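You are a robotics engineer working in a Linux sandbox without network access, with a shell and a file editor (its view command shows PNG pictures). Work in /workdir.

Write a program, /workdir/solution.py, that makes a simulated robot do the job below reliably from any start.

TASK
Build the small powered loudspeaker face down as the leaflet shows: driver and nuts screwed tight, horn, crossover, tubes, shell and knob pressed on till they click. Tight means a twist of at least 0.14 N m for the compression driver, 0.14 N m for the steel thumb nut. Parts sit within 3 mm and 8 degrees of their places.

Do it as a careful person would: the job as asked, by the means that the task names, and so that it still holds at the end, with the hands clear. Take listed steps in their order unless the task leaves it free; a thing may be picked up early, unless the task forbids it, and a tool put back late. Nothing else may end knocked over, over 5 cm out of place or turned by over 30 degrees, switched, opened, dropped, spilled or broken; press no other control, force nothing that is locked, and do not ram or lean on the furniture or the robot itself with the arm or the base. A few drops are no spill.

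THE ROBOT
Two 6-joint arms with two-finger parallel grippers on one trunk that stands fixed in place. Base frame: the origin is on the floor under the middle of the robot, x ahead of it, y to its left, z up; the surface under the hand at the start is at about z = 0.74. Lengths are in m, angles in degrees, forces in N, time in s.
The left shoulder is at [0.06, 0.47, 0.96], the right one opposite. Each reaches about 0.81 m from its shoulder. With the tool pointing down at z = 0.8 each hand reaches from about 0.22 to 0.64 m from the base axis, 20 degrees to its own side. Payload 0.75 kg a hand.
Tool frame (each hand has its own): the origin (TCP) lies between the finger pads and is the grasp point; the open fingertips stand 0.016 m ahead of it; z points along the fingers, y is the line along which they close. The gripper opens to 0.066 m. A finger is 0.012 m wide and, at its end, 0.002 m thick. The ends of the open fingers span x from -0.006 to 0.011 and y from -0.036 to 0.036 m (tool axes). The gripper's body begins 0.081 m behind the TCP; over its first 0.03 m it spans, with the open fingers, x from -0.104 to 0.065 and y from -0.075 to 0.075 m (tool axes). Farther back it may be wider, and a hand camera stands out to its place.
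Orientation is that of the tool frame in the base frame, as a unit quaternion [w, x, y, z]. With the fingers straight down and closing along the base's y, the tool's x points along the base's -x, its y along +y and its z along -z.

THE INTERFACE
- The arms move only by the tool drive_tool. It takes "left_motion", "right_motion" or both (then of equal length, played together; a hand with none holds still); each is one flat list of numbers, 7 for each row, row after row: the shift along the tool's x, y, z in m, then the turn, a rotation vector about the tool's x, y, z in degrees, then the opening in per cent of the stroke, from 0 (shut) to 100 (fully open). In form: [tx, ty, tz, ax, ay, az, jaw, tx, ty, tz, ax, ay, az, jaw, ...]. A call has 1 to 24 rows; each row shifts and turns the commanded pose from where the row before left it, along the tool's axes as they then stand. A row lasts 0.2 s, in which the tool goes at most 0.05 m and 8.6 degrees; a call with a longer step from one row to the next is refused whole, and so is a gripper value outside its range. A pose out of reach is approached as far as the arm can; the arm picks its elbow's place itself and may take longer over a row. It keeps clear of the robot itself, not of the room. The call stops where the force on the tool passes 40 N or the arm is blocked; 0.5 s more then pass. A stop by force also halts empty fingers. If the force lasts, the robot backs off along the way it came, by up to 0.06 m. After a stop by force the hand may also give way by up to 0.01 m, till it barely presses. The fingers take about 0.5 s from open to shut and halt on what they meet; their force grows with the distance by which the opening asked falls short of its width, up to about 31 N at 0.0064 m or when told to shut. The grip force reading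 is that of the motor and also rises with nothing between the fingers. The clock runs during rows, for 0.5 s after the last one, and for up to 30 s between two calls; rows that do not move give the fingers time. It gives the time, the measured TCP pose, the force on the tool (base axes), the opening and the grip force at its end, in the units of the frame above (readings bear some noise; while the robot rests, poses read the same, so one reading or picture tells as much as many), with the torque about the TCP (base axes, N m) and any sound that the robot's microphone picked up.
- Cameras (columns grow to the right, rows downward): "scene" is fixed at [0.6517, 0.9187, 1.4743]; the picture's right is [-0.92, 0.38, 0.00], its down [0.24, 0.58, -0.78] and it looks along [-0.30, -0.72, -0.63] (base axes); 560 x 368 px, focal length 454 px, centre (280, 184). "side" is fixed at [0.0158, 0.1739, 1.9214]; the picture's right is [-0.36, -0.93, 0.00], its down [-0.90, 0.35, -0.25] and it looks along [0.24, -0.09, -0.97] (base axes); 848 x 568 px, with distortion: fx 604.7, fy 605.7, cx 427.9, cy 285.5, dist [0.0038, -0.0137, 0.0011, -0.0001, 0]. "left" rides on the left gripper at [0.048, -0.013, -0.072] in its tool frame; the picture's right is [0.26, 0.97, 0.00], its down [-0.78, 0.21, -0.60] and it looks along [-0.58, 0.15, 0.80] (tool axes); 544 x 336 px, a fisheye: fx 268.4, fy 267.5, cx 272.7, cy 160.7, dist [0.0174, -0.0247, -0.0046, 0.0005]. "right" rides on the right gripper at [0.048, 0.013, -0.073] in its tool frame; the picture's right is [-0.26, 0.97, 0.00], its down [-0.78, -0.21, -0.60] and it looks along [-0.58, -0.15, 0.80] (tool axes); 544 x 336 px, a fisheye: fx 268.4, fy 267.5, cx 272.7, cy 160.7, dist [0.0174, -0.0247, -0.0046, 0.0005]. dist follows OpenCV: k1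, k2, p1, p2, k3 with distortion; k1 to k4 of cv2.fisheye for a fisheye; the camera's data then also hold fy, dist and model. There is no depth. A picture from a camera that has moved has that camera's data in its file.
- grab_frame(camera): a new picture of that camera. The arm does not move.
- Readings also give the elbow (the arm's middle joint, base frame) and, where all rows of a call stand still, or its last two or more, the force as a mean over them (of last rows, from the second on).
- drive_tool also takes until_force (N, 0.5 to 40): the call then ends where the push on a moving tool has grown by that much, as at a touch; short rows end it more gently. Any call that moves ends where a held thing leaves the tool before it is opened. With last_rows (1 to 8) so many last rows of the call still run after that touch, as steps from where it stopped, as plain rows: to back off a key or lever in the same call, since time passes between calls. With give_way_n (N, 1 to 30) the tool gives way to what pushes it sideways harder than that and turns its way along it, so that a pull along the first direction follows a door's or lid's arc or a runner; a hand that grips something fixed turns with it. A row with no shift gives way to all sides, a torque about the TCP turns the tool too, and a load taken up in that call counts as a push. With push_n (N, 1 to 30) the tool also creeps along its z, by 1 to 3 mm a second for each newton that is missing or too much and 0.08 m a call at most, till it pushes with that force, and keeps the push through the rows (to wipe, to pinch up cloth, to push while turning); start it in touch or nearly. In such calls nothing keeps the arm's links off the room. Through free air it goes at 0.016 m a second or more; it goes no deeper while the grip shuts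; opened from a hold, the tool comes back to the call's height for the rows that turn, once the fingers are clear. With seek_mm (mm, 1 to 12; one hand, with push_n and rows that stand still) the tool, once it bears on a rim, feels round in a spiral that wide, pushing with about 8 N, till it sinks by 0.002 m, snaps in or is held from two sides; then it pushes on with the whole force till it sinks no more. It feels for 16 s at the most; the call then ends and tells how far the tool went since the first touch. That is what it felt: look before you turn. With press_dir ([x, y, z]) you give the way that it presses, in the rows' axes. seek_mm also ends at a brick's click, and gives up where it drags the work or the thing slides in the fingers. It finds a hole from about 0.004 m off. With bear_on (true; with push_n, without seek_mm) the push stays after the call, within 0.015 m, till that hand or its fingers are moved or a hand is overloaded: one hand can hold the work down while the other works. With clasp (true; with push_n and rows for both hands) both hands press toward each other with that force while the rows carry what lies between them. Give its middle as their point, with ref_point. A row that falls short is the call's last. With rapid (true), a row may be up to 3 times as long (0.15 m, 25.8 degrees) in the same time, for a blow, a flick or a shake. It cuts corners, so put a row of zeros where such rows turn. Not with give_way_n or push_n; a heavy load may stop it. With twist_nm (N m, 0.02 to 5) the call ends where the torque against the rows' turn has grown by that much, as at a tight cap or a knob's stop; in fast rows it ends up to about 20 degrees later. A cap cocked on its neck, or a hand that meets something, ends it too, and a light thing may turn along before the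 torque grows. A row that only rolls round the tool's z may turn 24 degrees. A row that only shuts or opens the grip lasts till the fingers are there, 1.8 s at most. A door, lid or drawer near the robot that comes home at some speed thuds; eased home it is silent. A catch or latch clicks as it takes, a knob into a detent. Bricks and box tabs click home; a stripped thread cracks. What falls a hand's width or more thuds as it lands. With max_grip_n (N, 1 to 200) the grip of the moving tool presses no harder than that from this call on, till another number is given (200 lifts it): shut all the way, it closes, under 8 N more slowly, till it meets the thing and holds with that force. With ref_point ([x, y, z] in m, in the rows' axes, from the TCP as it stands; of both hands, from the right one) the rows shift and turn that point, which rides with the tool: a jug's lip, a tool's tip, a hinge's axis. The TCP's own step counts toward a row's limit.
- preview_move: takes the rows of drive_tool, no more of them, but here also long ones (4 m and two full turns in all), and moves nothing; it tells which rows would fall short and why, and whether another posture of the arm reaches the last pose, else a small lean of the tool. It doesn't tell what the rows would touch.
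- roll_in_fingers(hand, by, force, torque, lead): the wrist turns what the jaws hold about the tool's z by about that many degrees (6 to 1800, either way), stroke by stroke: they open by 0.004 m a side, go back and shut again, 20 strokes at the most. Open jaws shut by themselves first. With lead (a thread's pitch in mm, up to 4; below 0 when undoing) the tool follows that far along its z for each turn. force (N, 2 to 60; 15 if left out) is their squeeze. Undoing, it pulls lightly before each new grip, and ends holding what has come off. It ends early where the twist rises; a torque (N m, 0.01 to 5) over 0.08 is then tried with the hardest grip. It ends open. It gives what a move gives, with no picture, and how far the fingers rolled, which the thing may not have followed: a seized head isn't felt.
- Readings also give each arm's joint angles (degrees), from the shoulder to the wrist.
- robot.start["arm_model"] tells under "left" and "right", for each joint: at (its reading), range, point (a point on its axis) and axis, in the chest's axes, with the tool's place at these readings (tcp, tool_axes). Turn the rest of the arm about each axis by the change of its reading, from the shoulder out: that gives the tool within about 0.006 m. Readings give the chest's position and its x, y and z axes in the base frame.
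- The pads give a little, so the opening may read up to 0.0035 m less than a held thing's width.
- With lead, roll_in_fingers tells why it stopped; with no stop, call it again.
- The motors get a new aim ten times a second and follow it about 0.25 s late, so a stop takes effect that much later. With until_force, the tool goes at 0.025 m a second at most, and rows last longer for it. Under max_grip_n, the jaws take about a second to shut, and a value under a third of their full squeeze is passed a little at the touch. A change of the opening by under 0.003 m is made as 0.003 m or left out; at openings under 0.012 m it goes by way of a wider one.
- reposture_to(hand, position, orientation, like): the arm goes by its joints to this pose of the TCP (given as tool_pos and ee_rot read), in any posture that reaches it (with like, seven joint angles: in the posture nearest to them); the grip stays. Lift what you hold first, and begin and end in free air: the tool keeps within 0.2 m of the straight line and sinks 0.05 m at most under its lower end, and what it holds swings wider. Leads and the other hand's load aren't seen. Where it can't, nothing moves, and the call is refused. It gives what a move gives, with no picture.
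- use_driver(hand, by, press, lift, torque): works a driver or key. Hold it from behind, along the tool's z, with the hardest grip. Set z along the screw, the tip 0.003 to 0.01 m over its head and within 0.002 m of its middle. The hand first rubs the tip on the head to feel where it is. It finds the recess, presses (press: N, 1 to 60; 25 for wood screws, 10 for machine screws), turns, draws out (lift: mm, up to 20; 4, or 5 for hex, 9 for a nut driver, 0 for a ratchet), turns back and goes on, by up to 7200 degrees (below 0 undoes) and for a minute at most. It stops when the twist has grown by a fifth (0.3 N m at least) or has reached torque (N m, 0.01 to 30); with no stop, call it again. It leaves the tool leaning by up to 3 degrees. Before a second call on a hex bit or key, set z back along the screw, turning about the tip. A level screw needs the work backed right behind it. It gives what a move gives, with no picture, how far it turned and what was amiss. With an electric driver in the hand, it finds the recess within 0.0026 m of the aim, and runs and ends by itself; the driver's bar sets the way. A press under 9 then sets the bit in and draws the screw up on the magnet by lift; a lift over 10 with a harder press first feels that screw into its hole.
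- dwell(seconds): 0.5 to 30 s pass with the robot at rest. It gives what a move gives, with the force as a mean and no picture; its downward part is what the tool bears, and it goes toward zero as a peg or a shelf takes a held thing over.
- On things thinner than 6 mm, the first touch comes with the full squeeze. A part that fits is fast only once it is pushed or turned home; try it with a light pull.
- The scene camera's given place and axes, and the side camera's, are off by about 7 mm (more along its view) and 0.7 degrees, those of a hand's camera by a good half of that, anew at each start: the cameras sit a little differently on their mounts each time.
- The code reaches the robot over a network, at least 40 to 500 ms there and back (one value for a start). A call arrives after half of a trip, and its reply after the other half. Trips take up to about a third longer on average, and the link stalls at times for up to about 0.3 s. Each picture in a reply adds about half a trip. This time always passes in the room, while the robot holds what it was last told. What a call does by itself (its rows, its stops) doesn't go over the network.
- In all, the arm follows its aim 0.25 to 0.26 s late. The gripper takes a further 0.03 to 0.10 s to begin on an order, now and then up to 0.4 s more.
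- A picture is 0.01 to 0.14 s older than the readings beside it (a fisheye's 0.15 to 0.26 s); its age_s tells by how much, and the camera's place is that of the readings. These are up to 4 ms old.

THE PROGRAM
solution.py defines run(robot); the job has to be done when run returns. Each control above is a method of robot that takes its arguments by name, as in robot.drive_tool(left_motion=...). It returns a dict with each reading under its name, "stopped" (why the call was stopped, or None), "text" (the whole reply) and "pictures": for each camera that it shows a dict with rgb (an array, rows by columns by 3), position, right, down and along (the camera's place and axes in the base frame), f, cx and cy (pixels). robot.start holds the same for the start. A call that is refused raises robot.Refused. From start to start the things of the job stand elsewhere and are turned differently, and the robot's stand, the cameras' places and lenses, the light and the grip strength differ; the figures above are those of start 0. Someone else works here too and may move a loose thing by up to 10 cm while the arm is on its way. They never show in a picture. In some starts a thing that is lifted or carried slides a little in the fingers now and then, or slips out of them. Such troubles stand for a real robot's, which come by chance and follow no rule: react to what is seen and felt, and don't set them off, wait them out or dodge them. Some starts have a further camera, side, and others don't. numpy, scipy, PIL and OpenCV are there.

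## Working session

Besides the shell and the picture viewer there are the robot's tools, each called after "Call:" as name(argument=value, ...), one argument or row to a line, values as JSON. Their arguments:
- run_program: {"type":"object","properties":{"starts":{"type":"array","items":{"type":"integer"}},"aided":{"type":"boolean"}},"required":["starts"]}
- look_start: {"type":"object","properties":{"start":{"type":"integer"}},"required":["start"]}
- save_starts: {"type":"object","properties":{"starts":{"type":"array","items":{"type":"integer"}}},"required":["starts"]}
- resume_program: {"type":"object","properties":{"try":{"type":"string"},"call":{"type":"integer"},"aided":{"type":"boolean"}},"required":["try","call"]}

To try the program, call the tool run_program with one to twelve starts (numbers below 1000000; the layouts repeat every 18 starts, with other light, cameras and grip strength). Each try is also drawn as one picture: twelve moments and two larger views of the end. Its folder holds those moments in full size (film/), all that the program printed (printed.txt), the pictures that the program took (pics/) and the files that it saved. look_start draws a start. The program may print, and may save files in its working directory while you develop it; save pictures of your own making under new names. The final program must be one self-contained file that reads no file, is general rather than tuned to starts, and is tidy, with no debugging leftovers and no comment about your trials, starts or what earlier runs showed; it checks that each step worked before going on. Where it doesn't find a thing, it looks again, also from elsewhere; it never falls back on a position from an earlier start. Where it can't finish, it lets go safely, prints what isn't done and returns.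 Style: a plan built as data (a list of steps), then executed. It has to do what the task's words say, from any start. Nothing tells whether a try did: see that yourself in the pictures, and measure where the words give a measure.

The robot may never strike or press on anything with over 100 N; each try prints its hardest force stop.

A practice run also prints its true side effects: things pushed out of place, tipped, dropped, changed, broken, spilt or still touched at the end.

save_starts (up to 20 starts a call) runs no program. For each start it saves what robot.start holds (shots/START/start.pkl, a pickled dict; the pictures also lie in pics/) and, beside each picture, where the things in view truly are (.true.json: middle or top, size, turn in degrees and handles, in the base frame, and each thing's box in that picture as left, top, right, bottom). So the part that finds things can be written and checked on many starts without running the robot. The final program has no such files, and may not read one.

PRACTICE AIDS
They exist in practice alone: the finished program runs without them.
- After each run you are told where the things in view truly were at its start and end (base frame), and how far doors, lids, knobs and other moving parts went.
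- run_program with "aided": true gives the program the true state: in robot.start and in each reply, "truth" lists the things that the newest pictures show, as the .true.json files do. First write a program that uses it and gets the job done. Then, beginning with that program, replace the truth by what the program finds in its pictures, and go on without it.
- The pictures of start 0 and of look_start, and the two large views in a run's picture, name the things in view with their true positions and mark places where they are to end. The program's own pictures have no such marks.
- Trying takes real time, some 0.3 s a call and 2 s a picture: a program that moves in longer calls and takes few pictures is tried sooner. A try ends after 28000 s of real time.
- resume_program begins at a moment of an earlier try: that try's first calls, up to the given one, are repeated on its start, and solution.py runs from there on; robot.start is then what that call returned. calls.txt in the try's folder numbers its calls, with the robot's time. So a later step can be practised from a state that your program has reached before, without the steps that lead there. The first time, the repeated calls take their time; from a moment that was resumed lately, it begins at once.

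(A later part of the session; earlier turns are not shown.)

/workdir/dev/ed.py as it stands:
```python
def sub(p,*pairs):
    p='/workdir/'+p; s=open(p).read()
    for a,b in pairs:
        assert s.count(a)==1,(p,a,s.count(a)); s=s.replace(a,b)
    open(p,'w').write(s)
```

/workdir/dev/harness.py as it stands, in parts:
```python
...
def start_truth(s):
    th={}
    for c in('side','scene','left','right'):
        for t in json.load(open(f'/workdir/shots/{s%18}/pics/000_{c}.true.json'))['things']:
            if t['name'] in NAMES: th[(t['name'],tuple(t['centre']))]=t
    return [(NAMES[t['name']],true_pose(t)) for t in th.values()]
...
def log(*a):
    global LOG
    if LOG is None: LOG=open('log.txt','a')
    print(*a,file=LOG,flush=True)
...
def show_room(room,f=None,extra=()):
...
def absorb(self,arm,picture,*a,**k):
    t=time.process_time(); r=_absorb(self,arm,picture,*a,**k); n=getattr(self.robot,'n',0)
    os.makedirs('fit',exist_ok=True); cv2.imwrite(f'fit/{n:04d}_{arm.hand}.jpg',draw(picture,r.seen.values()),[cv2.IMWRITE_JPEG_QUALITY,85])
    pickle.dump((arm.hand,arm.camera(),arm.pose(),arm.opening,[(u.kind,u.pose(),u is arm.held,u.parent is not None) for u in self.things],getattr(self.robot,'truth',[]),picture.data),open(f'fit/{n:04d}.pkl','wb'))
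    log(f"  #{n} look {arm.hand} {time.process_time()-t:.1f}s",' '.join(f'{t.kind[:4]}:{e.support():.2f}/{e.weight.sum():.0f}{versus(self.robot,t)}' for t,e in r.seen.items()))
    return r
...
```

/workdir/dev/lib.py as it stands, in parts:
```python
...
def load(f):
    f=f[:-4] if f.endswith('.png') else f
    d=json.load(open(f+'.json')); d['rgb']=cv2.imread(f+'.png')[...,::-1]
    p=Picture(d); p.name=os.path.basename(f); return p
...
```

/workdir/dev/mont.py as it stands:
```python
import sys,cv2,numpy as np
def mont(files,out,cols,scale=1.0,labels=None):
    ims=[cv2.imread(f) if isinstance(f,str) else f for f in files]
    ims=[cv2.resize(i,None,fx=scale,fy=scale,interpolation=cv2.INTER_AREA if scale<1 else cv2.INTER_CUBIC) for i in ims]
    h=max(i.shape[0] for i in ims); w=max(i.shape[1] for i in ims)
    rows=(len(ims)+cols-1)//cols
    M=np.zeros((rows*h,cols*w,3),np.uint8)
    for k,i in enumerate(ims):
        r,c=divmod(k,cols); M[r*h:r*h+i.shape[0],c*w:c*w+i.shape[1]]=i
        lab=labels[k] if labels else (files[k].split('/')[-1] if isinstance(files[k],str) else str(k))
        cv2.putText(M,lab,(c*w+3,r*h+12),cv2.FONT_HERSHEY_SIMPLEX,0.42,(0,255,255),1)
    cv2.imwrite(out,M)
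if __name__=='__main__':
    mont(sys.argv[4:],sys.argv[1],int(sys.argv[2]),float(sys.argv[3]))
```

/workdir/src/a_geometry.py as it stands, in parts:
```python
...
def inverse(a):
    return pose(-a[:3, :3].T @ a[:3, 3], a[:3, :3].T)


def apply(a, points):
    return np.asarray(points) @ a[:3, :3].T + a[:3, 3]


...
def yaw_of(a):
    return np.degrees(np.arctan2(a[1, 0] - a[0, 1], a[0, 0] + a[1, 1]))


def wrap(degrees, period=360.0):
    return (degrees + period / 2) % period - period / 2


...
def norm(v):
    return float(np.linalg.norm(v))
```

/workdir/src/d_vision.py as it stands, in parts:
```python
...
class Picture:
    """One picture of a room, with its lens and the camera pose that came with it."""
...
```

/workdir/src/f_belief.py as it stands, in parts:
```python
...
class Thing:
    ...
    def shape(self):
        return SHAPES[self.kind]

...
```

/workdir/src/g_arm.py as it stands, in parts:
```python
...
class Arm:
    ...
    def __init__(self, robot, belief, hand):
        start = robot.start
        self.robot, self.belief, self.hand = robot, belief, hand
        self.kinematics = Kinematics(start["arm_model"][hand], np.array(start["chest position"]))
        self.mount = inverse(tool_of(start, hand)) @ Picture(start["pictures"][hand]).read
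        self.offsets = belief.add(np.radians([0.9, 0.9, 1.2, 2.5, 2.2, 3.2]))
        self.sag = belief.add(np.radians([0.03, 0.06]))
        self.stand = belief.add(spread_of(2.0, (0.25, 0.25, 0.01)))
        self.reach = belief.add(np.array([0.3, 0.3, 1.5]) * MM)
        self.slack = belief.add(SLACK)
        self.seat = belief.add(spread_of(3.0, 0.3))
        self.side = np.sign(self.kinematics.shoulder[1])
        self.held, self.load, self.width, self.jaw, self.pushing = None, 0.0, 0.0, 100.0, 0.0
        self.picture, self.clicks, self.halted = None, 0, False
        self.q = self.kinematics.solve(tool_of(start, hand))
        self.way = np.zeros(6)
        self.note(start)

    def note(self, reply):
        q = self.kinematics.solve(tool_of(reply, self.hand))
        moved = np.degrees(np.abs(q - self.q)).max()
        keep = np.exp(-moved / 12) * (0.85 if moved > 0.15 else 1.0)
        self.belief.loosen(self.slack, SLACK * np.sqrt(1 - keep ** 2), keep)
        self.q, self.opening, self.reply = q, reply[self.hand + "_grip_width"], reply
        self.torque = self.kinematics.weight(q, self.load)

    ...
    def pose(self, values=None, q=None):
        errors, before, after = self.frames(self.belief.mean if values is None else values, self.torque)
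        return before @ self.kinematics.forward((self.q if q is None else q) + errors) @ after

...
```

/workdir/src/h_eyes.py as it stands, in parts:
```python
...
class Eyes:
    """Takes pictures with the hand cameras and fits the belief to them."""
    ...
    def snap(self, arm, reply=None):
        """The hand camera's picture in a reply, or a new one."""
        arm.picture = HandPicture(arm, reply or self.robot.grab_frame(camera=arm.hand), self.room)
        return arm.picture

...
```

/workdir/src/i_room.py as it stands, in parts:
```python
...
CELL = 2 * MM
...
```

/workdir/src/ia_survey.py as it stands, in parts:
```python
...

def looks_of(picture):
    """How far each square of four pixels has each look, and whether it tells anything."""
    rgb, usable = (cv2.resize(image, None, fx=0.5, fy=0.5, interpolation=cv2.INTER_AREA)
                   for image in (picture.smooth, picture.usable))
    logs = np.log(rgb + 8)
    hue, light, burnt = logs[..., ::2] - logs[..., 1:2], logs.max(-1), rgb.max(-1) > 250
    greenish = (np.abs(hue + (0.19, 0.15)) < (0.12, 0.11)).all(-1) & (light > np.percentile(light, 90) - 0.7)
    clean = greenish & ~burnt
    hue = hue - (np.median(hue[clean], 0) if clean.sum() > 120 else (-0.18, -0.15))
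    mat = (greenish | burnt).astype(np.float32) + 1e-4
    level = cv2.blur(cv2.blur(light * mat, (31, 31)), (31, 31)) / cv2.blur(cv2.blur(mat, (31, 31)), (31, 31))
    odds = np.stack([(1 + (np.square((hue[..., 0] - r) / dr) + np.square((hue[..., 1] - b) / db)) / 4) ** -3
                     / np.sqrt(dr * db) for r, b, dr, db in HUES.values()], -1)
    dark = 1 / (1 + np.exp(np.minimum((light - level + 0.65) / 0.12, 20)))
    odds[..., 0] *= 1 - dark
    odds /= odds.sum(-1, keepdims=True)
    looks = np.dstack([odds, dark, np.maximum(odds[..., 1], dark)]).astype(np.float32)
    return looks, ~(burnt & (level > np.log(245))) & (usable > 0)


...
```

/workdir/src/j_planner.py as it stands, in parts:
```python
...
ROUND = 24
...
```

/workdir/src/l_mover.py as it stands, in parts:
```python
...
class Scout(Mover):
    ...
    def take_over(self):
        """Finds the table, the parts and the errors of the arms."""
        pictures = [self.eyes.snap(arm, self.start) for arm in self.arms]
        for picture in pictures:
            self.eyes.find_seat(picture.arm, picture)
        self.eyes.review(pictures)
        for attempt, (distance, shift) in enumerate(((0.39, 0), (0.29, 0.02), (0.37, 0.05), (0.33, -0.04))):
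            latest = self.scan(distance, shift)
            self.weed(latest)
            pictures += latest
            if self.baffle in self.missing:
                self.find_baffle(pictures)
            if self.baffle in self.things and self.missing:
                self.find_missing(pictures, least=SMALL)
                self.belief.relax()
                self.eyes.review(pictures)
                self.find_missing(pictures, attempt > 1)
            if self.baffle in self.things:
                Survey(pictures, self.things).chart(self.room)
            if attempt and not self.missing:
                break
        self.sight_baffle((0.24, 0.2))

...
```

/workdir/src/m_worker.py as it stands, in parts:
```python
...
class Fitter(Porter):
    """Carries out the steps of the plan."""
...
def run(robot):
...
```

```bash
cd /workdir && cp -r src old/src_026_before && cat dev/ed.py | head -20 && cat dev/fz.py && cat src/c_parts.py | sed -n 1,83p | grep -n -A4 '"nut"\|"knob"' | head -30; sed -n 222,242p src/j_planner.py
```

```text
def sub(p,*pairs):
    p='/workdir/'+p; s=open(p).read()
    for a,b in pairs:
        assert s.count(a)==1,(p,a,s.count(a)); s=s.replace(a,b)
    open(p,'w').write(s)
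"""fz.py procs first last | fz.py 1 seed.. : planner fuzz (noise, moved things, drops, tube flips)"""
import os; os.environ["OMP_NUM_THREADS"]=os.environ["OPENBLAS_NUM_THREADS"]="1"
from p4 import *
import io,contextlib
POOL=[]
def shuffle(w,rng):
    if not POOL:
        for s in range(18):
            tr=start_truth(s); b=[T for k,T in tr if k=='baffle'][0]
            POOL.extend((k,T[:2,3]-b[:2,3]) for k,T in tr if k!='baffle')
    b=w.baffle.pose(); rest=sorted((t for t in w.things if t is not w.baffle),key=lambda t:-t.shape.size); old={t:t.pose() for t in rest}
    for t in rest: w.things.remove(t)
    for t in rest:
        free=w.room.free(w.room.relief()); ps=[p for k,p in POOL if k==t.kind]; skin=t.shape.skin(.005)
        for i in range(2000):
            p=ps[rng.integers(len(ps))]+b[:2,3]+rng.normal(0,.015,2)
            P=flat_pose(*p,TABLE,rng.uniform(0,360))@(resting(t.shape,90) if t.kind=='tube' else np.eye(4))
            if free[cells_of(apply(P,skin))].min()>(.016 if i<1500 else .005) and p[0]<.71: break
        else: P=old[t]
        t.put(None,P,ON_TABLE); w.things.append(t)
def fuzz(seed,show=False):
    rng=np.random.default_rng(seed); s=seed%18; w=load_found(27 if s==9 else s); out=[]
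    def jog(T,mm,deg): return slid(T,np.array([[*rng.normal(0,mm*MM,2),rng.normal(0,deg)]]))[0]
    for t in w.things: t.put(None,jog(t.pose(),2,1.5),ON_TABLE)
    if seed>=1000: shuffle(w,rng)
    ev={int(rng.integers(0,22)):'move',int(rng.integers(0,22)):'drop',int(rng.integers(0,22)):'move'}; n=[0]; bad={t for t in w.things if t.kind=='tube' and rng.random()<.6}
    def tl(T): return '%.0f'%angle_between(-T[:3,2],UP)
    def fits(t,T,gap):
        free=w.room.free(w.room.relief(t)); p=apply(T,t.shape.skin(.005)); return free[cells_of(p)].min()>gap
    def event(leg):
        t=leg.thing; kind=ev.get(n[0]); n[0]+=1; T=t.pose()
        if not kind or apply(T,t.shape.corners)[:,2].min()>TABLE+.004: return
        for _ in range(200):
            if kind=='move':
                a=rng.uniform(0,7); d=rng.uniform(.04,.1); P=pose((d*np.cos(a),d*np.sin(a),0))@T; gap=.008
            else:
                gap=.003; u=rng.random()
                if t.handling.turns==ROUND and t.kind!='driver':
                    P=flat_pose(*(T[:2,3]+rng.normal(0,.03,2)),TABLE,rng.uniform(0,360))@resting(t.shape,90 if u<.6 or t.kind=='tube' else 0 if u<.85 else 180)
                else: P=jog(T,12,12)
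            if fits(t,P,gap):
                t.put(None,P,ON_TABLE); out.append(f'[{kind} {t.kind} {fmt(P)}]'); raise Trouble(kind)
    def carry(leg,tag=''):
        if leg.thing.kind!='baffle': event(leg)
        else:
            here=leg.thing.pose(); sh=np.r_[(leg.goal-here)[:2,3],wrap(yaw_of(leg.goal)-yaw_of(here))]
            for t in w.things:
                if t.root() is not leg.thing:
                    g=gap_to(leg.thing,slid(here,np.outer(np.linspace(0,1,41),sh)),apply(t.pose(),outline_of(t)))
                    if g.min()<min(.006,g[0]-.004): out.append(f'!SWEEP {t.kind} {g.min()*1e3:.0f}!')
        out.append(f"{tag}{leg.thing.kind[:3]}{leg.arm.hand[0].upper()}{tl(leg.thing.pose()@leg.twin@leg.grip)}/{tl(leg.goal@leg.grip)}{'' if leg.last else '>'}"); leg.thing.put(None,jog(leg.goal,*((3,2) if tag else (1,1))),ON_TABLE); w.cur=leg.thing
    def seat(arm,step,site):
        t=w.cur; t.put(w.part(step.base),site,SEATED); w.placed[step]=t; w.sites[step]=site; w.progress[step]=Progress(); w.arms[0].clicks+=t not in bad; bad.discard(t)
        w.baffle.put(None,jog(w.baffle.pose(),1,.4),ON_TABLE)
    def screw(step):
        a,y,sp=w.planner.stroke(w.placed[step]); out.append(f'({a and a.hand[0]}{sp:.0f})')
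        if sp<50: w.restation(PLAN[PLAN.index(step):]); raise Trouble('no room to turn')
    def press_on(step):
        if step.kind=='shell': pass
    nop=lambda *a:None
    w.carry,w.seat,w.drag,w.screw,w.inspect,w.press_on=carry,seat,lambda leg:carry(leg,'~'),screw,nop,nop; t0=time.process_time()
    def persist(action,steps):
        same=0
        for attempt in range(TRIES):
            before=len(out)
            try: return action(steps)
            except Trouble as e:
                last=e; same=same+1 if len(out)==before else 0
                if str(e) not in('move','drop','the tube does not click'): out.append(f'!{e}!')
                if same==2: break
        raise Trouble(f'{steps[0].name}: {last}')
    res='ok'
    try:
        persist(w.restation,PLAN)
        for i,st in enumerate(PLAN):
            persist(w.fit,PLAN[i:])
            if st.kind=='shell' and all(np.isinf(min(w.planner.poke(a,apply(w.placed[st].pose(),np.array(p)*MM),0)[1] for a in w.arms)) for p in st.click.points): out.append('!nopoke!')
    except Trouble as e:
        res='FAIL '+str(e); show_room(w.room,f'/tmp/fz{seed}.png'); del w.carry,w.seat,w.drag,w.screw,w.inspect,w.press_on; pickle.dump(w,open(f'/tmp/fz{seed}.pkl','wb'))
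    except Exception:
        import traceback; res='CRASH '+traceback.format_exc()[-400:]
    print(seed,s,res,'%.0fs'%(time.process_time()-t0),'|',' '.join(out),flush=True)
if __name__=='__main__':
    from multiprocessing import Pool
    a=sys.argv[2:]; seeds=range(int(a[0]),int(a[2])) if len(a)==3 and a[1]=='to' else list(map(int,a))
    Pool(int(sys.argv[1]),maxtasksperchild=4).map(fuzz,seeds,1)
75:    "nut": Shape().cone("steel", 0, 0, 7.5, 0, 12).cone("steel", 0, 0, 10.5, 12, 22).spot("bore", 0, 0, 2.6, 22),
76:    "knob": Shape().cone("yellow", 0, 0, 11, 0, 17).spot("bore", 0, 0, 3.3, 0),
77-    "tube": Shape().cone("red", 0, 0, 13.3, 0, 55).spot("black", 0, 0, 10.9, 0).spot("black", 0, 0, 10.7, 55),
78-}
79-FINGER_TIP = [(-19.6, 5, -35), (18.5, 5, -35), (18.5, 24.1, -35), (-19.6, 24.1, -35),
80-              (-1.6, 0.1, 16), (8.5, 0.1, 16), (8.5, 1.7, 16), (-1.6, 1.7, 16)]
        places[:, :3, 3] += np.c_[grid[pairs // len(rests)], np.full(len(pairs), TABLE)]
        room = free[cells_of(apply_all(places, np.vstack([outline, outline / 2])))].min(1)
        places, room = places[room > 0.015][:900], room[room > 0.015][:900]
        far = np.linalg.norm(places[:, :2, 3] - thing.pose()[:2, 3], axis=1)
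        return places, (np.maximum(0.04 - room, 0) / 0.015) ** 2 + 4 * far

    def route(self, thing, goal, rise, ghosts=()):
        """The first carry on the best way to a goal, which may lead over places on the table.

        With ghosts the thing is only put aside for now, where it can be taken when these bodies have come.
        """
        handling, relief, aside = thing.handling, self.room.relief(thing), bool(ghosts)
        takes = self.takes(thing, handling, relief)
        direct = None if aside else cheapest(self.legs(thing, handling, takes, goal, relief, rise))
        limit = direct.cost - 1 if direct else np.inf
        if limit < 6 + 4 * (handling.length > 0):
            return direct
        then = self.room.relief(thing, ghosts) if aside else relief
        places, price = self.spots(thing, then)
        if not len(places):
            return direct
```

```bash
cd /workdir && python3 - <<'E'
import sys; sys.path.insert(0,'dev')
from ed import sub
sub('src/ia_survey.py',
('''def looks_of(picture):
    """How far each square of four pixels has each look, and whether it tells anything."""
    rgb, usable = (cv2.resize(image, None, fx=0.5, fy=0.5, interpolation=cv2.INTER_AREA)
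                   for image in (picture.smooth, picture.usable))
    logs = np.log(rgb + 8)
    hue, light, burnt = logs[..., ::2] - logs[..., 1:2], logs.max(-1), rgb.max(-1) > 250
    greenish = (np.abs(hue + (0.19, 0.15)) < (0.12, 0.11)).all(-1) & (light > np.percentile(light, 90) - 0.7)
    clean = greenish & ~burnt
    hue = hue - (np.median(hue[clean], 0) if clean.sum() > 120 else (-0.18, -0.15))
''','''def halved(image):
    return cv2.resize(image, None, fx=0.5, fy=0.5, interpolation=cv2.INTER_AREA)


def hues_of(picture):
    """For each square of four pixels its hue, the log of its lightness, and whether it is well lit or burnt out."""
    logs = np.log(halved(picture.smooth) + 8)
    light = logs.max(-1)
    return logs[..., ::2] - logs[..., 1:2], light, light > np.percentile(light, 90) - 0.7, light > np.log(258)


def table_hue(pictures):
    """The hue that a camera gives the table: the commonest greenish one in its pictures."""
    hues = np.vstack([hue[lit & ~burnt & (hue.mean(-1) < -0.08)] for hue, _, lit, burnt in map(hues_of, pictures)])
    counts, bounds, _ = np.histogram2d(*hues.T, 60, [(-0.52, 0.08)] * 2)
    return bounds[list(np.unravel_index(cv2.GaussianBlur(counts, (0, 0), 2).argmax(), counts.shape))] + 0.005


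def looks_of(picture):
    """How far each square of four pixels has each look, and whether it tells anything."""
    hue, light, lit, burnt = hues_of(picture)
    hue = hue - picture.arm.tint
    greenish = (np.abs(hue) < 0.1).all(-1) & lit
    if (greenish & ~burnt).sum() > 120:
        hue = hue - np.median(hue[greenish & ~burnt], 0)
'''),
('& (usable > 0)','& (halved(picture.usable) > 0)'))
sub('src/g_arm.py',('self.picture, self.clicks, self.halted = None, 0, False','self.picture, self.tint, self.clicks, self.halted = None, None, 0, False'))
sub('src/l_mover.py',('''            pictures += latest
            if self.baffle in self.missing:''','''            pictures += latest
            for arm in self.arms:
                arm.tint = table_hue([picture for picture in pictures if picture.arm is arm])
            if self.baffle in self.missing:'''))
E
ls dev; cat dev/p4.py | head -30; ls dev/*.pkl /tmp/found* 2>/dev/null | head; grep -l survey.pkl dev/*.py
```

```text
__pycache__
build.py
d0.py
d1.py
d10.py
d11.py
d12.py
d2.py
d3.py
d4.py
d5.py
d6.py
d7.py
d8.py
d9.py
e1.py
e2.py
e3.py
e4.py
e5.py
e6.py
e7.py
ed.py
err.pkl
fr.py
fr2.py
fr3.py
fz.py
harness.py
header.txt
k1.py
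last.sh
lay.py
lg.py
lib.py
m1.py
m2.py
m3.py
m4.py
m5.py
m6.py
m7.py
models.py
mont.py
mounts.pkl
p1.py
p2.py
p3.py
p4.py
p5.py
p6.py
params.pkl
plot.py
poses.pkl
q.py
q1.py
r1.py
r2.py
refit.py
rp.py
s1.py
st.py
t1.py
tq.py
trk.py
x1.py
xlib.py
zoom.py
"""dry run of the planner on the surveyed layouts"""
from harness import *
import harness; harness.log=lambda *a:None
def load_found(s):
    w=pickle.load(open(f'/tmp/found{s}.pkl','rb')); tr=start_truth(s)
    for t in w.things:
        i=min((i for i,(k,T) in enumerate(tr) if k==t.kind),key=lambda i:norm(tr[i][1][:3,3]-t.pose()[:3,3])); t.put(None,tr.pop(i)[1],ON_TABLE); t.handling=HANDLING[t.kind]
    w.progress={}; return w
def dry(s):
    w=load_found(s); out=[]; ims=[]
    def tl(T): return '%.0f'%angle_between(-T[:3,2],UP)
    def carry(leg,tag=''):
        out.append(f"{tag}{leg.thing.kind[:3]}{leg.arm.hand[0].upper()}{tl(leg.thing.pose()@leg.twin@leg.grip)}/{tl(leg.goal@leg.grip)}{'' if leg.last else '>'}"); leg.thing.put(None,leg.goal,ON_TABLE); w.cur=leg.thing
    def seat(arm,step,site): w.cur.put(w.part(step.base),site,SEATED); w.placed[step]=w.cur; w.sites[step]=site; w.progress[step]=Progress(); w.arms[0].clicks+=1
    def screw(step):
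        a,y,sp=w.planner.stroke(w.placed[step]); out.append(f'({a and a.hand[0]}{sp:.0f})')
    nop=lambda *a:None
    w.carry,w.seat,w.drag,w.screw,w.inspect=carry,seat,lambda leg:carry(leg,'~'),screw,nop; t0=time.time()
    try:
        w.restation(PLAN); ims.append(show_room(w.room))
        for i,st in enumerate(PLAN):
            w.fit(PLAN[i:])
            if st.kind=='shell':
                out.append('poke'+'/'.join('%.0f'%min(w.planner.poke(a,apply(w.placed[st].pose(),np.array(p)*MM),0)[1] for a in w.arms) for p in st.click.points))
    except Trouble as e: out.append('FAIL '+str(e)); ims=[show_room(w.room)]; del w.carry,w.seat,w.drag,w.screw,w.inspect; pickle.dump(w,open(f'/tmp/w{s}.pkl','wb'))
    print(s,'%.0fs'%(time.time()-t0),' '.join(out),flush=True); return ims
if __name__=='__main__':
    from multiprocessing import Pool
    mont(sum(Pool(2).map(dry,list(map(int,sys.argv[1:])) or range(18),1),[]),'/workdir/view/a.png',4,.6)
/tmp/found0.pkl
/tmp/found1.pkl
/tmp/found10.pkl
/tmp/found11.pkl
/tmp/found12.pkl
/tmp/found13.pkl
/tmp/found14.pkl
/tmp/found15.pkl
/tmp/found16.pkl
/tmp/found17.pkl
dev/d0.py
dev/d3.py
dev/d4.py
```

Call:
save_starts(
  starts=[120,121,540,541,542,543,544,545,546,547,548,549,550,551,552,553,554,555,556,557],
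)

```text
shots/120: start.pkl, pics/000_scene.true.json, pics/000_right.true.json, pics/000_left.true.json, pics/000_side.true.json
shots/121: start.pkl, pics/000_scene.true.json, pics/000_right.true.json, pics/000_left.true.json, pics/000_side.true.json
shots/540: start.pkl, pics/000_scene.true.json, pics/000_right.true.json, pics/000_left.true.json, pics/000_side.true.json
shots/541: start.pkl, pics/000_scene.true.json, pics/000_right.true.json, pics/000_left.true.json, pics/000_side.true.json
shots/542: start.pkl, pics/000_scene.true.json, pics/000_right.true.json, pics/000_left.true.json, pics/000_side.true.json
shots/543: start.pkl, pics/000_scene.true.json, pics/000_right.true.json, pics/000_left.true.json, pics/000_side.true.json
shots/544: start.pkl, pics/000_scene.true.json, pics/000_right.true.json, pics/000_left.true.json, pics/000_side.true.json
shots/545: start.pkl, pics/000_scene.true.json, pics/000_right.true.json, pics/000_left.true.json, pics/000_side.true.json
shots/546: start.pkl, pics/000_scene.true.json, pics/000_right.true.json, pics/000_left.true.json, pics/000_side.true.json
shots/547: start.pkl, pics/000_scene.true.json, pics/000_right.true.json, pics/000_left.true.json, pics/000_side.true.json
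shots/548: start.pkl, pics/000_scene.true.json, pics/000_right.true.json, pics/000_left.true.json, pics/000_side.true.json
shots/549: start.pkl, pics/000_scene.true.json, pics/000_right.true.json, pics/000_left.true.json, pics/000_side.true.json
shots/550: start.pkl, pics/000_scene.true.json, pics/000_right.true.json, pics/000_left.true.json, pics/000_side.true.json
shots/551: start.pkl, pics/000_scene.true.json, pics/000_right.true.json, pics/000_left.true.json, pics/000_side.true.json
shots/552: start.pkl, pics/000_scene.true.json, pics/000_right.true.json, pics/000_left.true.json, pics/000_side.true.json
shots/553: start.pkl, pics/000_scene.true.json, pics/000_right.true.json, pics/000_left.true.json, pics/000_side.true.json
shots/554: start.pkl, pics/000_scene.true.json, pics/000_right.true.json, pics/000_left.true.json, pics/000_side.true.json
shots/555: start.pkl, pics/000_scene.true.json, pics/000_right.true.json, pics/000_left.true.json, pics/000_side.true.json
shots/556: start.pkl, pics/000_scene.true.json, pics/000_right.true.json, pics/000_left.true.json, pics/000_side.true.json
shots/557: start.pkl, pics/000_scene.true.json, pics/000_right.true.json, pics/000_left.true.json, pics/000_side.true.json
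```

```bash
cd /workdir && cat dev/rp.py | head -40; cat dev/lib.py | head -40; cat runs/026_start120/pics/005_left.json; grep -n "def tool_of" -A4 src/*.py
```

```text
"""offline replay of a run's replies from a checkpoint: rp.py run cpN"""
from harness import *
import harness,faulthandler
class End(Exception): pass
class Tape:
    Refused=End
    def __init__(s,run,n):
        s.run,s.n,s.calls,s.truth=run,n,{},[]
        with open(f'/workdir/runs/{run}/calls.pkl','rb') as fh:
            try:
                while 1: c=pickle.load(fh); s.calls[c[0]]=c
            except EOFError: pass
    def grab_frame(s,camera):
        s.n+=1; f=f'/workdir/runs/{s.run}/fit/{s.n:04d}.pkl'
        if not os.path.exists(f): raise End(s.n)
        d=pickle.load(open(f,'rb')); s.truth=d[5]; return {'pictures':{camera:d[6]}}
    def drive_tool(s,**kw):
        s.n+=1
        if s.n not in s.calls: raise End(s.n)
        return dict(s.calls[s.n][3],text=s.calls[s.n][3].get('text',''))
def tape(run,n,verbose=True):
    os.makedirs('/tmp/rp',exist_ok=True); os.chdir('/tmp/rp'); harness.log=print if verbose else lambda *a:None
    w=pickle.load(open(f'/workdir/runs/{run}/cp{n}.pkl','rb')); r=Tape(run,n)
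    for o in holders(w): o.robot=r
    return w
if __name__=='__main__':
    faulthandler.dump_traceback_later(100,exit=True)
    w=tape(sys.argv[1],int(sys.argv[2])); w.fit(PLAN[len(w.done):])
"""dev loader: executes the src modules in one namespace"""
import glob,json,pickle,sys,time,os
for _f in sorted(glob.glob('/workdir/src/*.py')):
    exec(compile(open(_f).read(),_f,'exec'),globals())
cv2.setNumThreads(1)
def angle_between(a, b): return float(np.degrees(np.arccos(np.clip(unit(a) @ unit(b), -1, 1))))
from mont import mont
np.set_printoptions(suppress=True,precision=3,linewidth=200)
def load(f):
    f=f[:-4] if f.endswith('.png') else f
    d=json.load(open(f+'.json')); d['rgb']=cv2.imread(f+'.png')[...,::-1]
    p=Picture(d); p.name=os.path.basename(f); return p
def draw(pic,edges,scale=2,crop=None,matches=False):
    im=cv2.resize(pic.rgb.astype(np.uint8)[...,::-1],None,fx=scale,fy=scale,interpolation=cv2.INTER_CUBIC)
    for e in edges:
        ok=(e.scores*np.exp(-.5*e.offsets**2)).max(1)>0.3 if hasattr(e,'scores') and len(e) else np.ones(len(e),bool)
        for p,o in zip(e.pixels,ok):
            cv2.circle(im,tuple(np.rint(((p+.5)*scale-.5)*8).astype(int)),6,(255,255,0) if o else (0,0,255),-1,cv2.LINE_AA,3)
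    if crop is not None: im=im[max(0,int(crop[1]*scale)):int(crop[3]*scale),max(0,int(crop[0]*scale)):int(crop[2]*scale)]
    return im
def ortho(pic,place,z,x0,x1,y0,y1,res):
    """view of plane z (mm) of a body; place = body in camera; x right, y up"""
    X,Y=np.meshgrid(np.arange(x0,x1,res),np.arange(y1,y0,-res))
    P=np.stack([X,Y,0*X+z],-1)*MM
    im=pic.sample(pic.rgb,pic.project(apply(place,P)),cv2.INTER_CUBIC).clip(0,255).astype(np.uint8)[...,::-1].copy()
    st=10 if res<1 else 50
    for x in range(int(np.ceil(x0/st))*st,int(x1),st):
        for y in range(int(np.ceil(y0/st))*st,int(y1),st):
            cv2.circle(im,(int((x-x0)/res),int((y1-y)/res)),2 if x%50==0 and y%50==0 else 1,(0,0,255) if x%50==0 and y%50==0 else (255,255,0),-1)
    return im
def shots(run):
    """pictures of a run (needs log.pkl) with the last readings before each"""
    log=pickle.load(open(f'/workdir/runs/{run}/log.pkl','rb'))
    files=sorted(f for f in glob.glob(f'/workdir/runs/{run}/pics/*.png') if '/000_' not in f)
    out=[];last=log[0][2]
    for n,kw,r in log[1:]:
        if 'left_tool_pos' in r: last=r
        if n=='grab_frame':
            p=load(files[len(out)]); p.hand=kw['camera']; p.reply=last; p.truth=r.get('truth'); out.append(p)
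    return out,log
{"position": [0.5493, 0.1221, 1.1106], "right": [-0.7278, -0.6741, 0.1266], "down": [-0.6609, 0.7386, 0.1331], "along": [-0.1832, 0.0132, -0.983], "f": 268.4, "cx": 272.7, "cy": 160.7, "fy": 267.5, "dist": [0.0174, -0.0247, -0.0046, 0.0005], "model": "fisheye", "age_s": 0.16}src/e_kinematics.py:97:def tool_of(reply, hand):
src/e_kinematics.py-98-    w, x, y, z = reply[hand + "_ee_rot"]
src/e_kinematics.py-99-    return pose(reply[hand + "_tool_pos"], Rotation.from_quat([x, y, z, w]).as_matrix())
src/e_kinematics.py-100-
src/e_kinematics.py-101-
```

```bash
cd /workdir && cat > dev/sv.py <<'E'
"""offline take_over on the first scans of a run, with optional degradation: sv.py run[:seed] ..."""
import os; os.environ["OMP_NUM_THREADS"]=os.environ["OPENBLAS_NUM_THREADS"]="1"
from harness import *
import harness,lib
harness.log=lambda *a:None
Eyes.absorb=harness._absorb
class Out(Exception): pass
def test(arg):
    run,*seed=arg.split(':'); s=int(run.split('start')[1]); d=f'/workdir/runs/{run}'
    st=pickle.load(open(f'{d}/start.pkl' if os.path.exists(f'{d}/start.pkl') else f'/workdir/shots/{s}/start.pkl','rb'))
    rng=np.random.default_rng(int(seed[0]) if seed else 0)
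    par={h:(np.exp(rng.normal(0,.05,3)+rng.normal(0,.15)),abs(rng.normal(0,.5)),abs(rng.normal(0,3))) for h in('left','right')}
    def spoil(rgb,h):
        if not seed: return rgb
        g,b,n=par[h]; im=np.asarray(rgb,np.float32); clip=im>253; im=im*g; im[clip]=np.maximum(im[clip],255*min(1,g.mean()))
        return np.clip(cv2.GaussianBlur(im,(0,0),b+.01)+rng.normal(0,n,im.shape),0,255).astype(np.uint8)
    for h in par: st['pictures'][h]['rgb']=spoil(st['pictures'][h]['rgb'],h)
    class R: start=st; Refused=Out
    w=Fitter(R()); fs=sorted((f for f in glob.glob(f'{d}/pics/*.png') if '/000_' not in f),key=lambda f:int(f.split('/')[-1].split('_')[0])); n=[0]
    def scan(distance,shift=0):
        if n[0]>=24: raise Out
        out=[]
        for f in fs[n[0]:n[0]+12]:
            h=f[:-4].split('_')[-1]; arm=w.arms[h=='right']; D=json.load(open(f[:-4]+'.json')); D['rgb']=spoil(cv2.imread(f)[...,::-1],h)
            T=Picture(D).read@inverse(arm.mount); x,y,z,q=Rotation.from_matrix(T[:3,:3]).as_quat()
            arm.note({h+'_tool_pos':T[:3,3],h+'_ee_rot':[q,x,y,z],h+'_grip_width':.0659}); out.append(w.eyes.absorb(arm,w.eyes.snap(arm,{'pictures':{h:D}})))
        n[0]+=12; return out
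    w.scan=scan; w.look_over=lambda t:[]; w.sight_baffle=lambda d:None; t0=time.process_time()
    try: w.take_over()
    except Out: pass
    tr=start_truth(s); E=[]
    for t in w.things:
        c=t.shape.corners.mean(0); dd,T=min(((norm(apply(t.pose(),c)-apply(T,c)),T) for k,T in tr if k==t.kind),key=lambda x:x[0])
        a=abs(wrap(yaw_of(t.pose())-yaw_of(T),360/t.handling.turns)) if t.handling.turns<ROUND else 0
        if dd>.008 or a>6: E.append(f"{t.kind[:3]}{dd*1e3:.0f}/{a:.0f}")
    show_room(w.room,f'/tmp/sv_{s}_{seed[0] if seed else 0}.png')
    print(arg,'%.0fs'%(time.process_time()-t0),'tints',*(a.tint.round(2) for a in w.arms),'top %.2f'%(w.room.top.sum()*CELL**2),'bad',E,'missing',[t.kind for t in w.missing],*(f'{h[0]}:{g.round(2)} b{b:.1f} n{k:.0f}' for h,(g,b,k) in par.items() if seed),flush=True)
if __name__=='__main__':
    from multiprocessing import Pool
    Pool(2,maxtasksperchild=2).map(test,sys.argv[1:],1)
E
cd dev && time python3 sv.py 026_start120 026_start121 024_start101 023_start61 024_start109 023_start57 2>&1 | tail -20
```

```text
026_start120 28s tints [-0.04 -0.3 ] [-0.16 -0.16] top 0.83 bad [] missing []
026_start121 27s tints [-0.15 -0.16] [-0.18 -0.12] top 0.84 bad [] missing []
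023_start61 26s tints [-0.14 -0.23] [-0.09 -0.2 ] top 0.74 bad [] missing []
024_start101 27s tints [-0.26 -0.12] [-0.3  -0.08] top 0.85 bad [] missing []
024_start109 28s tints [-0.18 -0.1 ] [-0.23 -0.06] top 0.86 bad [] missing []
023_start57 28s tints [-0.2 -0.1] [-0.22 -0.06] top 0.82 bad [] missing []
real	1m54.191s
user	2m41.921s
sys	0m2.294s
```

```bash
cd /workdir/dev && cp -r ../src /tmp/src_a && (python3 sv.py $(i=0; for r in $(ls -d ../runs/024_* ../runs/023_* ../runs/026_start120 ../runs/026_start121 | xargs -n1 basename); do i=$((i+1)); echo $r:$i $r:$((i+100)); done) > /tmp/sv_a.txt 2>&1 &) ; cd /workdir; cat > /tmp/br.py <<'E'
import glob,cv2,numpy as np
R=[]
for d in sorted(glob.glob('/workdir/shots/*')+glob.glob('/workdir/runs/02[3-6]*')):
    for h in('left','right'):
        im=cv2.imread(f'{d}/pics/000_{h}.png')
        if im is None: continue
        g=im[...,1].astype(np.float32); lap=np.abs(cv2.Laplacian(g,cv2.CV_32F))
        R.append((d.split('/')[-1],h,np.percentile(g,80),(g>250).mean(),np.percentile(lap,99.5)/np.percentile(g,80),np.median(lap[g>100])))
for k,n in((2,'bright'),(3,'burnt'),(4,'sharp'),(5,'grain')):
    S=sorted(R,key=lambda r:r[k]); print(n,[(r[0][-3:],r[1][0],round(float(r[k]),2)) for r in S[:5]+S[len(S)//2:len(S)//2+1]+S[-5:]])
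E
python3 /tmp/br.py; sed -n 1,96p src/e_kinematics.py
```

```text
bright [('0', 'r', 128.0), ('8', 'r', 132.0), ('504', 'r', 136.0), ('114', 'l', 141.0), ('121', 'r', 141.0), ('t67', 'l', 193.0), ('t59', 'l', 254.0), ('127', 'r', 254.0), ('17', 'r', 255.0), ('5', 'l', 255.0), ('9', 'r', 255.0)]
burnt [('t57', 'r', 0.0), ('t67', 'r', 0.0), ('100', 'l', 0.0), ('105', 'l', 0.0), ('108', 'r', 0.0), ('101', 'l', 0.02), ('127', 'r', 0.27), ('5', 'l', 0.28), ('t59', 'l', 0.3), ('17', 'r', 0.34), ('9', 'r', 0.4)]
sharp [('106', 'r', 0.18), ('517', 'r', 0.19), ('554', 'l', 0.19), ('505', 'l', 0.19), ('6', 'r', 0.2), ('511', 'l', 0.44), ('7', 'l', 1.03), ('524', 'l', 1.05), ('555', 'l', 1.07), ('4', 'l', 1.12), ('126', 'l', 1.15)]
grain [('t67', 'r', 2.0), ('103', 'r', 2.0), ('108', 'r', 2.0), ('127', 'r', 2.0), ('17', 'l', 2.0), ('125', 'r', 4.0), ('550', 'l', 6.0), ('555', 'r', 6.0), ('7', 'l', 6.0), ('9', 'l', 6.0), ('520', 'r', 7.0)]
# ---------------------------------------------------------------- kinematics

DOWN = np.diag([-1.0, 1.0, -1.0])
TURNING = (0, 1, 3, 4, 5, 6)
REACH, SHOULDER_LIFT = 0.597, 12.6


class Kinematics:
    """Six joints: base, shoulder, elbow, forearm roll, wrist and tool roll, in radians, alike for both arms."""

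    def __init__(self, model, chest):
        points, at = np.array(model["point"]), np.radians(model["at"])
        self.shoulder = points[1] + chest
        self.signs = np.array([1, 1, 1, 1, 1, 1.0])
        self.signs[[0, 3, 5]] = np.sign(model["axis"][0][2])
        upper = points[3] - points[1]
        self.upper, self.fore = norm(upper), norm(points[5] - points[3])
        self.hand = norm(model["tcp"] - points[5])
        self.crook = np.arcsin(upper @ about("z", np.degrees(at[0] * self.signs[0]))[:, 0] / self.upper) - at[1]
        self.limits = np.sort(np.radians(model["range"])[list(TURNING)] * self.signs[:, None], 1)

    def chain(self, q):
        """The tool's pose, and a point and the axis of each joint."""
        links = ((0, 0, 0), self.upper * np.array([np.sin(self.crook), 0, np.cos(self.crook)]), (0, 0, self.fore),
                 (0, 0, 0), (0, 0, self.hand), (0, 0, 0))
        rotation, position, points, axes = np.eye(3), self.shoulder, [], []
        for angle, axis, link in zip(q, np.eye(3)[[2, 1, 1, 2, 1, 2]], links):
            points.append(position)
            axes.append(rotation @ axis)
            rotation = rotation @ turn(axis * angle)
            position = position + rotation @ link
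        return pose(position, rotation), np.array(points), np.array(axes)

    def forward(self, q):
        return self.chain(q)[0]

    def weight(self, q, load=0.0):
        """Torque of gravity on each joint, with a load in kg at the TCP."""
        tool, points, axes = self.chain(q)
        masses = np.array([0.8, 0.75, 0.8, load])
        centres = np.array([(points[1] + points[2]) / 2, (points[2] + points[4]) / 2,
                            0.55 * points[4] + 0.45 * tool[:3, 3], tool[:3, 3]])
        borne = masses * (np.arange(6)[:, None] <= (1, 2, 4, 5))
        arms = borne @ centres - borne.sum(1)[:, None] * points
        return 9.81 * (axes[:, 1] * arms[:, 0] - axes[:, 0] * arms[:, 1])

    def wrist(self, tool):
        """From the shoulder to the wrist."""
        return tool[..., :3, 3] - self.hand * tool[..., :3, 2] - self.shoulder

    def stretch(self, tool):
        return np.linalg.norm(self.wrist(tool), axis=-1)

    def within(self, tool):
        """The pose, drawn level toward the shoulder as far as it is out of reach."""
        x, y, z = self.wrist(tool)
        spare = min(np.sqrt(REACH ** 2 - z * z) / np.hypot(x, y) - 1, 0)
        return pose((spare * x, spare * y, 0)) @ tool

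    def solve(self, tool):
        """Joint angles with the elbow up and the forearm rolled least; a far pose gives a straight arm."""
        x, y, z = np.moveaxis(self.wrist(tool), -1, 0)
        base = np.arctan2(y, x)
        cosine = (x * x + y * y + z * z - self.upper ** 2 - self.fore ** 2) / (2 * self.upper * self.fore)
        bend = np.arccos(np.clip(cosine, -1, 1))
        lean = np.arctan2(np.hypot(x, y), z) - np.arctan2(np.sin(bend), self.upper / self.fore + np.cos(bend))
        across = np.stack([-np.sin(base), np.cos(base), 0 * base], -1)
        pitch = lean + bend
        along = np.stack([np.cos(base) * np.sin(pitch), np.sin(base) * np.sin(pitch), np.cos(pitch)], -1)
        rest = np.stack([np.cross(across, along), across, along], -2) @ tool[..., :3, :3]
        side = np.where(rest[..., 0, 2] >= 0, 1.0, -1.0)
        return np.stack([base, lean - self.crook, bend + self.crook,
                         np.arctan2(side * rest[..., 1, 2], side * rest[..., 0, 2]),
                         side * np.arccos(np.clip(rest[..., 2, 2], -1, 1)),
                         np.arctan2(side * rest[..., 2, 1], -side * rest[..., 2, 0])], -1)

    def burden(self, tool, q, load):
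        """Torque of gravity on the shoulder at many poses."""
        outward = np.stack([np.cos(q[..., 0]), np.sin(q[..., 0]), 0 * q[..., 0]], -1)
        wrist, tip = ((point * outward).sum(-1) for point in (self.wrist(tool), tool[..., :3, 3] - self.shoulder))
        return 9.81 * (0.775 * self.upper * np.sin(q[..., 1] + self.crook) + 0.815 * wrist + (0.36 + load) * tip)

    def strain(self, tool, load=0.0):
        """How awkward tool poses are; infinite where they are beyond the arm or near a limit or a singular posture."""
        q, stretch = self.solve(tool), self.stretch(tool)
        margin = np.degrees(np.minimum(q - self.limits[:, 0], self.limits[:, 1] - q).min(-1))
        twist, bend = np.degrees(np.abs(q[..., 3])), np.degrees(q[..., 4])
        lean = np.degrees(np.arccos(np.clip(-tool[..., 2, 2], -1, 1)))
        cost = (np.maximum(stretch - 0.55, 0) / 0.025) ** 2 + (lean / 30) ** 2 + (twist / 45) ** 2
        cost = cost + (np.maximum(30 - bend, 0) / 15) ** 2 + (np.maximum(20 - margin, 0) / 12) ** 2
        wrist, spare = self.wrist(tool), SHOULDER_LIFT - self.burden(tool, q, load)
        able = (wrist[..., 0] > 0.03) & (np.hypot(wrist[..., 0], wrist[..., 1]) > 0.13) & (stretch < REACH)
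        able &= (spare > 0) & (margin > 7) & (twist < 80) & (bend > 10)
        return np.where(able, cost + (np.maximum(0.7 - spare, 0) / 0.3) ** 2, np.inf)
```

```bash
cd /workdir && cat /tmp/sv_a.txt | cut -c1-220; grep -n "lib.py\|src" dev/lib.py | head -3; grep -n "def lifted" -B1 -A4 src/a_geometry.py; grep -n "^def " src/a_geometry.py; cat dev/header.txt
```

```text
023_start54:101 27s tints [-0.15 -0.03] [-0.14 -0.1 ] top 0.86 bad [] missing [] l:[1.07 1.01 1.15] b0.2 n1 r:[1.21 1.17 1.15] b0.4 n3
023_start54:1 28s tints [-0.18 -0.12] [-0.23 -0.1 ] top 0.86 bad [] missing [] l:[0.84 0.86 0.84] b0.5 n1 r:[1.02 1.08 1.06] b0.0 n2
023_start55:2 27s tints [-0.12 -0.15] [-0.23 -0.15] top 0.85 bad [] missing [] l:[0.7  0.68 0.68] b0.9 n3 r:[0.91 0.96 0.93] b0.5 n1
023_start55:102 27s tints [-0.24 -0.22] [-0.26 -0.24] top 0.85 bad [] missing [] l:[0.88 0.95 0.89] b0.3 n3 r:[1.37 1.46 1.25] b0.9 n4
1:"""dev loader: executes the src modules in one namespace"""
3:for _f in sorted(glob.glob('/workdir/src/*.py')):
50-
51:def lifted(a, height):
52-    return pose((0, 0, height)) @ a
53-
54-
55-def backed(tool, distance):
16:def turn(vector):
21:def rotvec(matrix):
25:def about(axis, degrees):
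29:def pose(position=(0, 0, 0), rotation=np.eye(3)):
35:def flat_pose(x, y, z, yaw=0.0):
39:def inverse(a):
43:def apply(a, points):
47:def apply_all(places, points):
51:def lifted(a, height):
55:def backed(tool, distance):
59:def nudge(step):
64:def step_of(a):
68:def yaw_of(a):
72:def wrap(degrees, period=360.0):
76:def unit(v):
81:def norm(v):
"""Builds the small powered loudspeaker face down, as its leaflet shows.

The job is the list PLAN. The hand cameras find the parts; edge models of the parts, fitted to every picture, keep one
estimate of where the parts and the hands truly are. A planner picks the arm, the grip and the stopovers for each step,
and each step is checked by sight, by its click or by its twist before the next one begins.
"""
```

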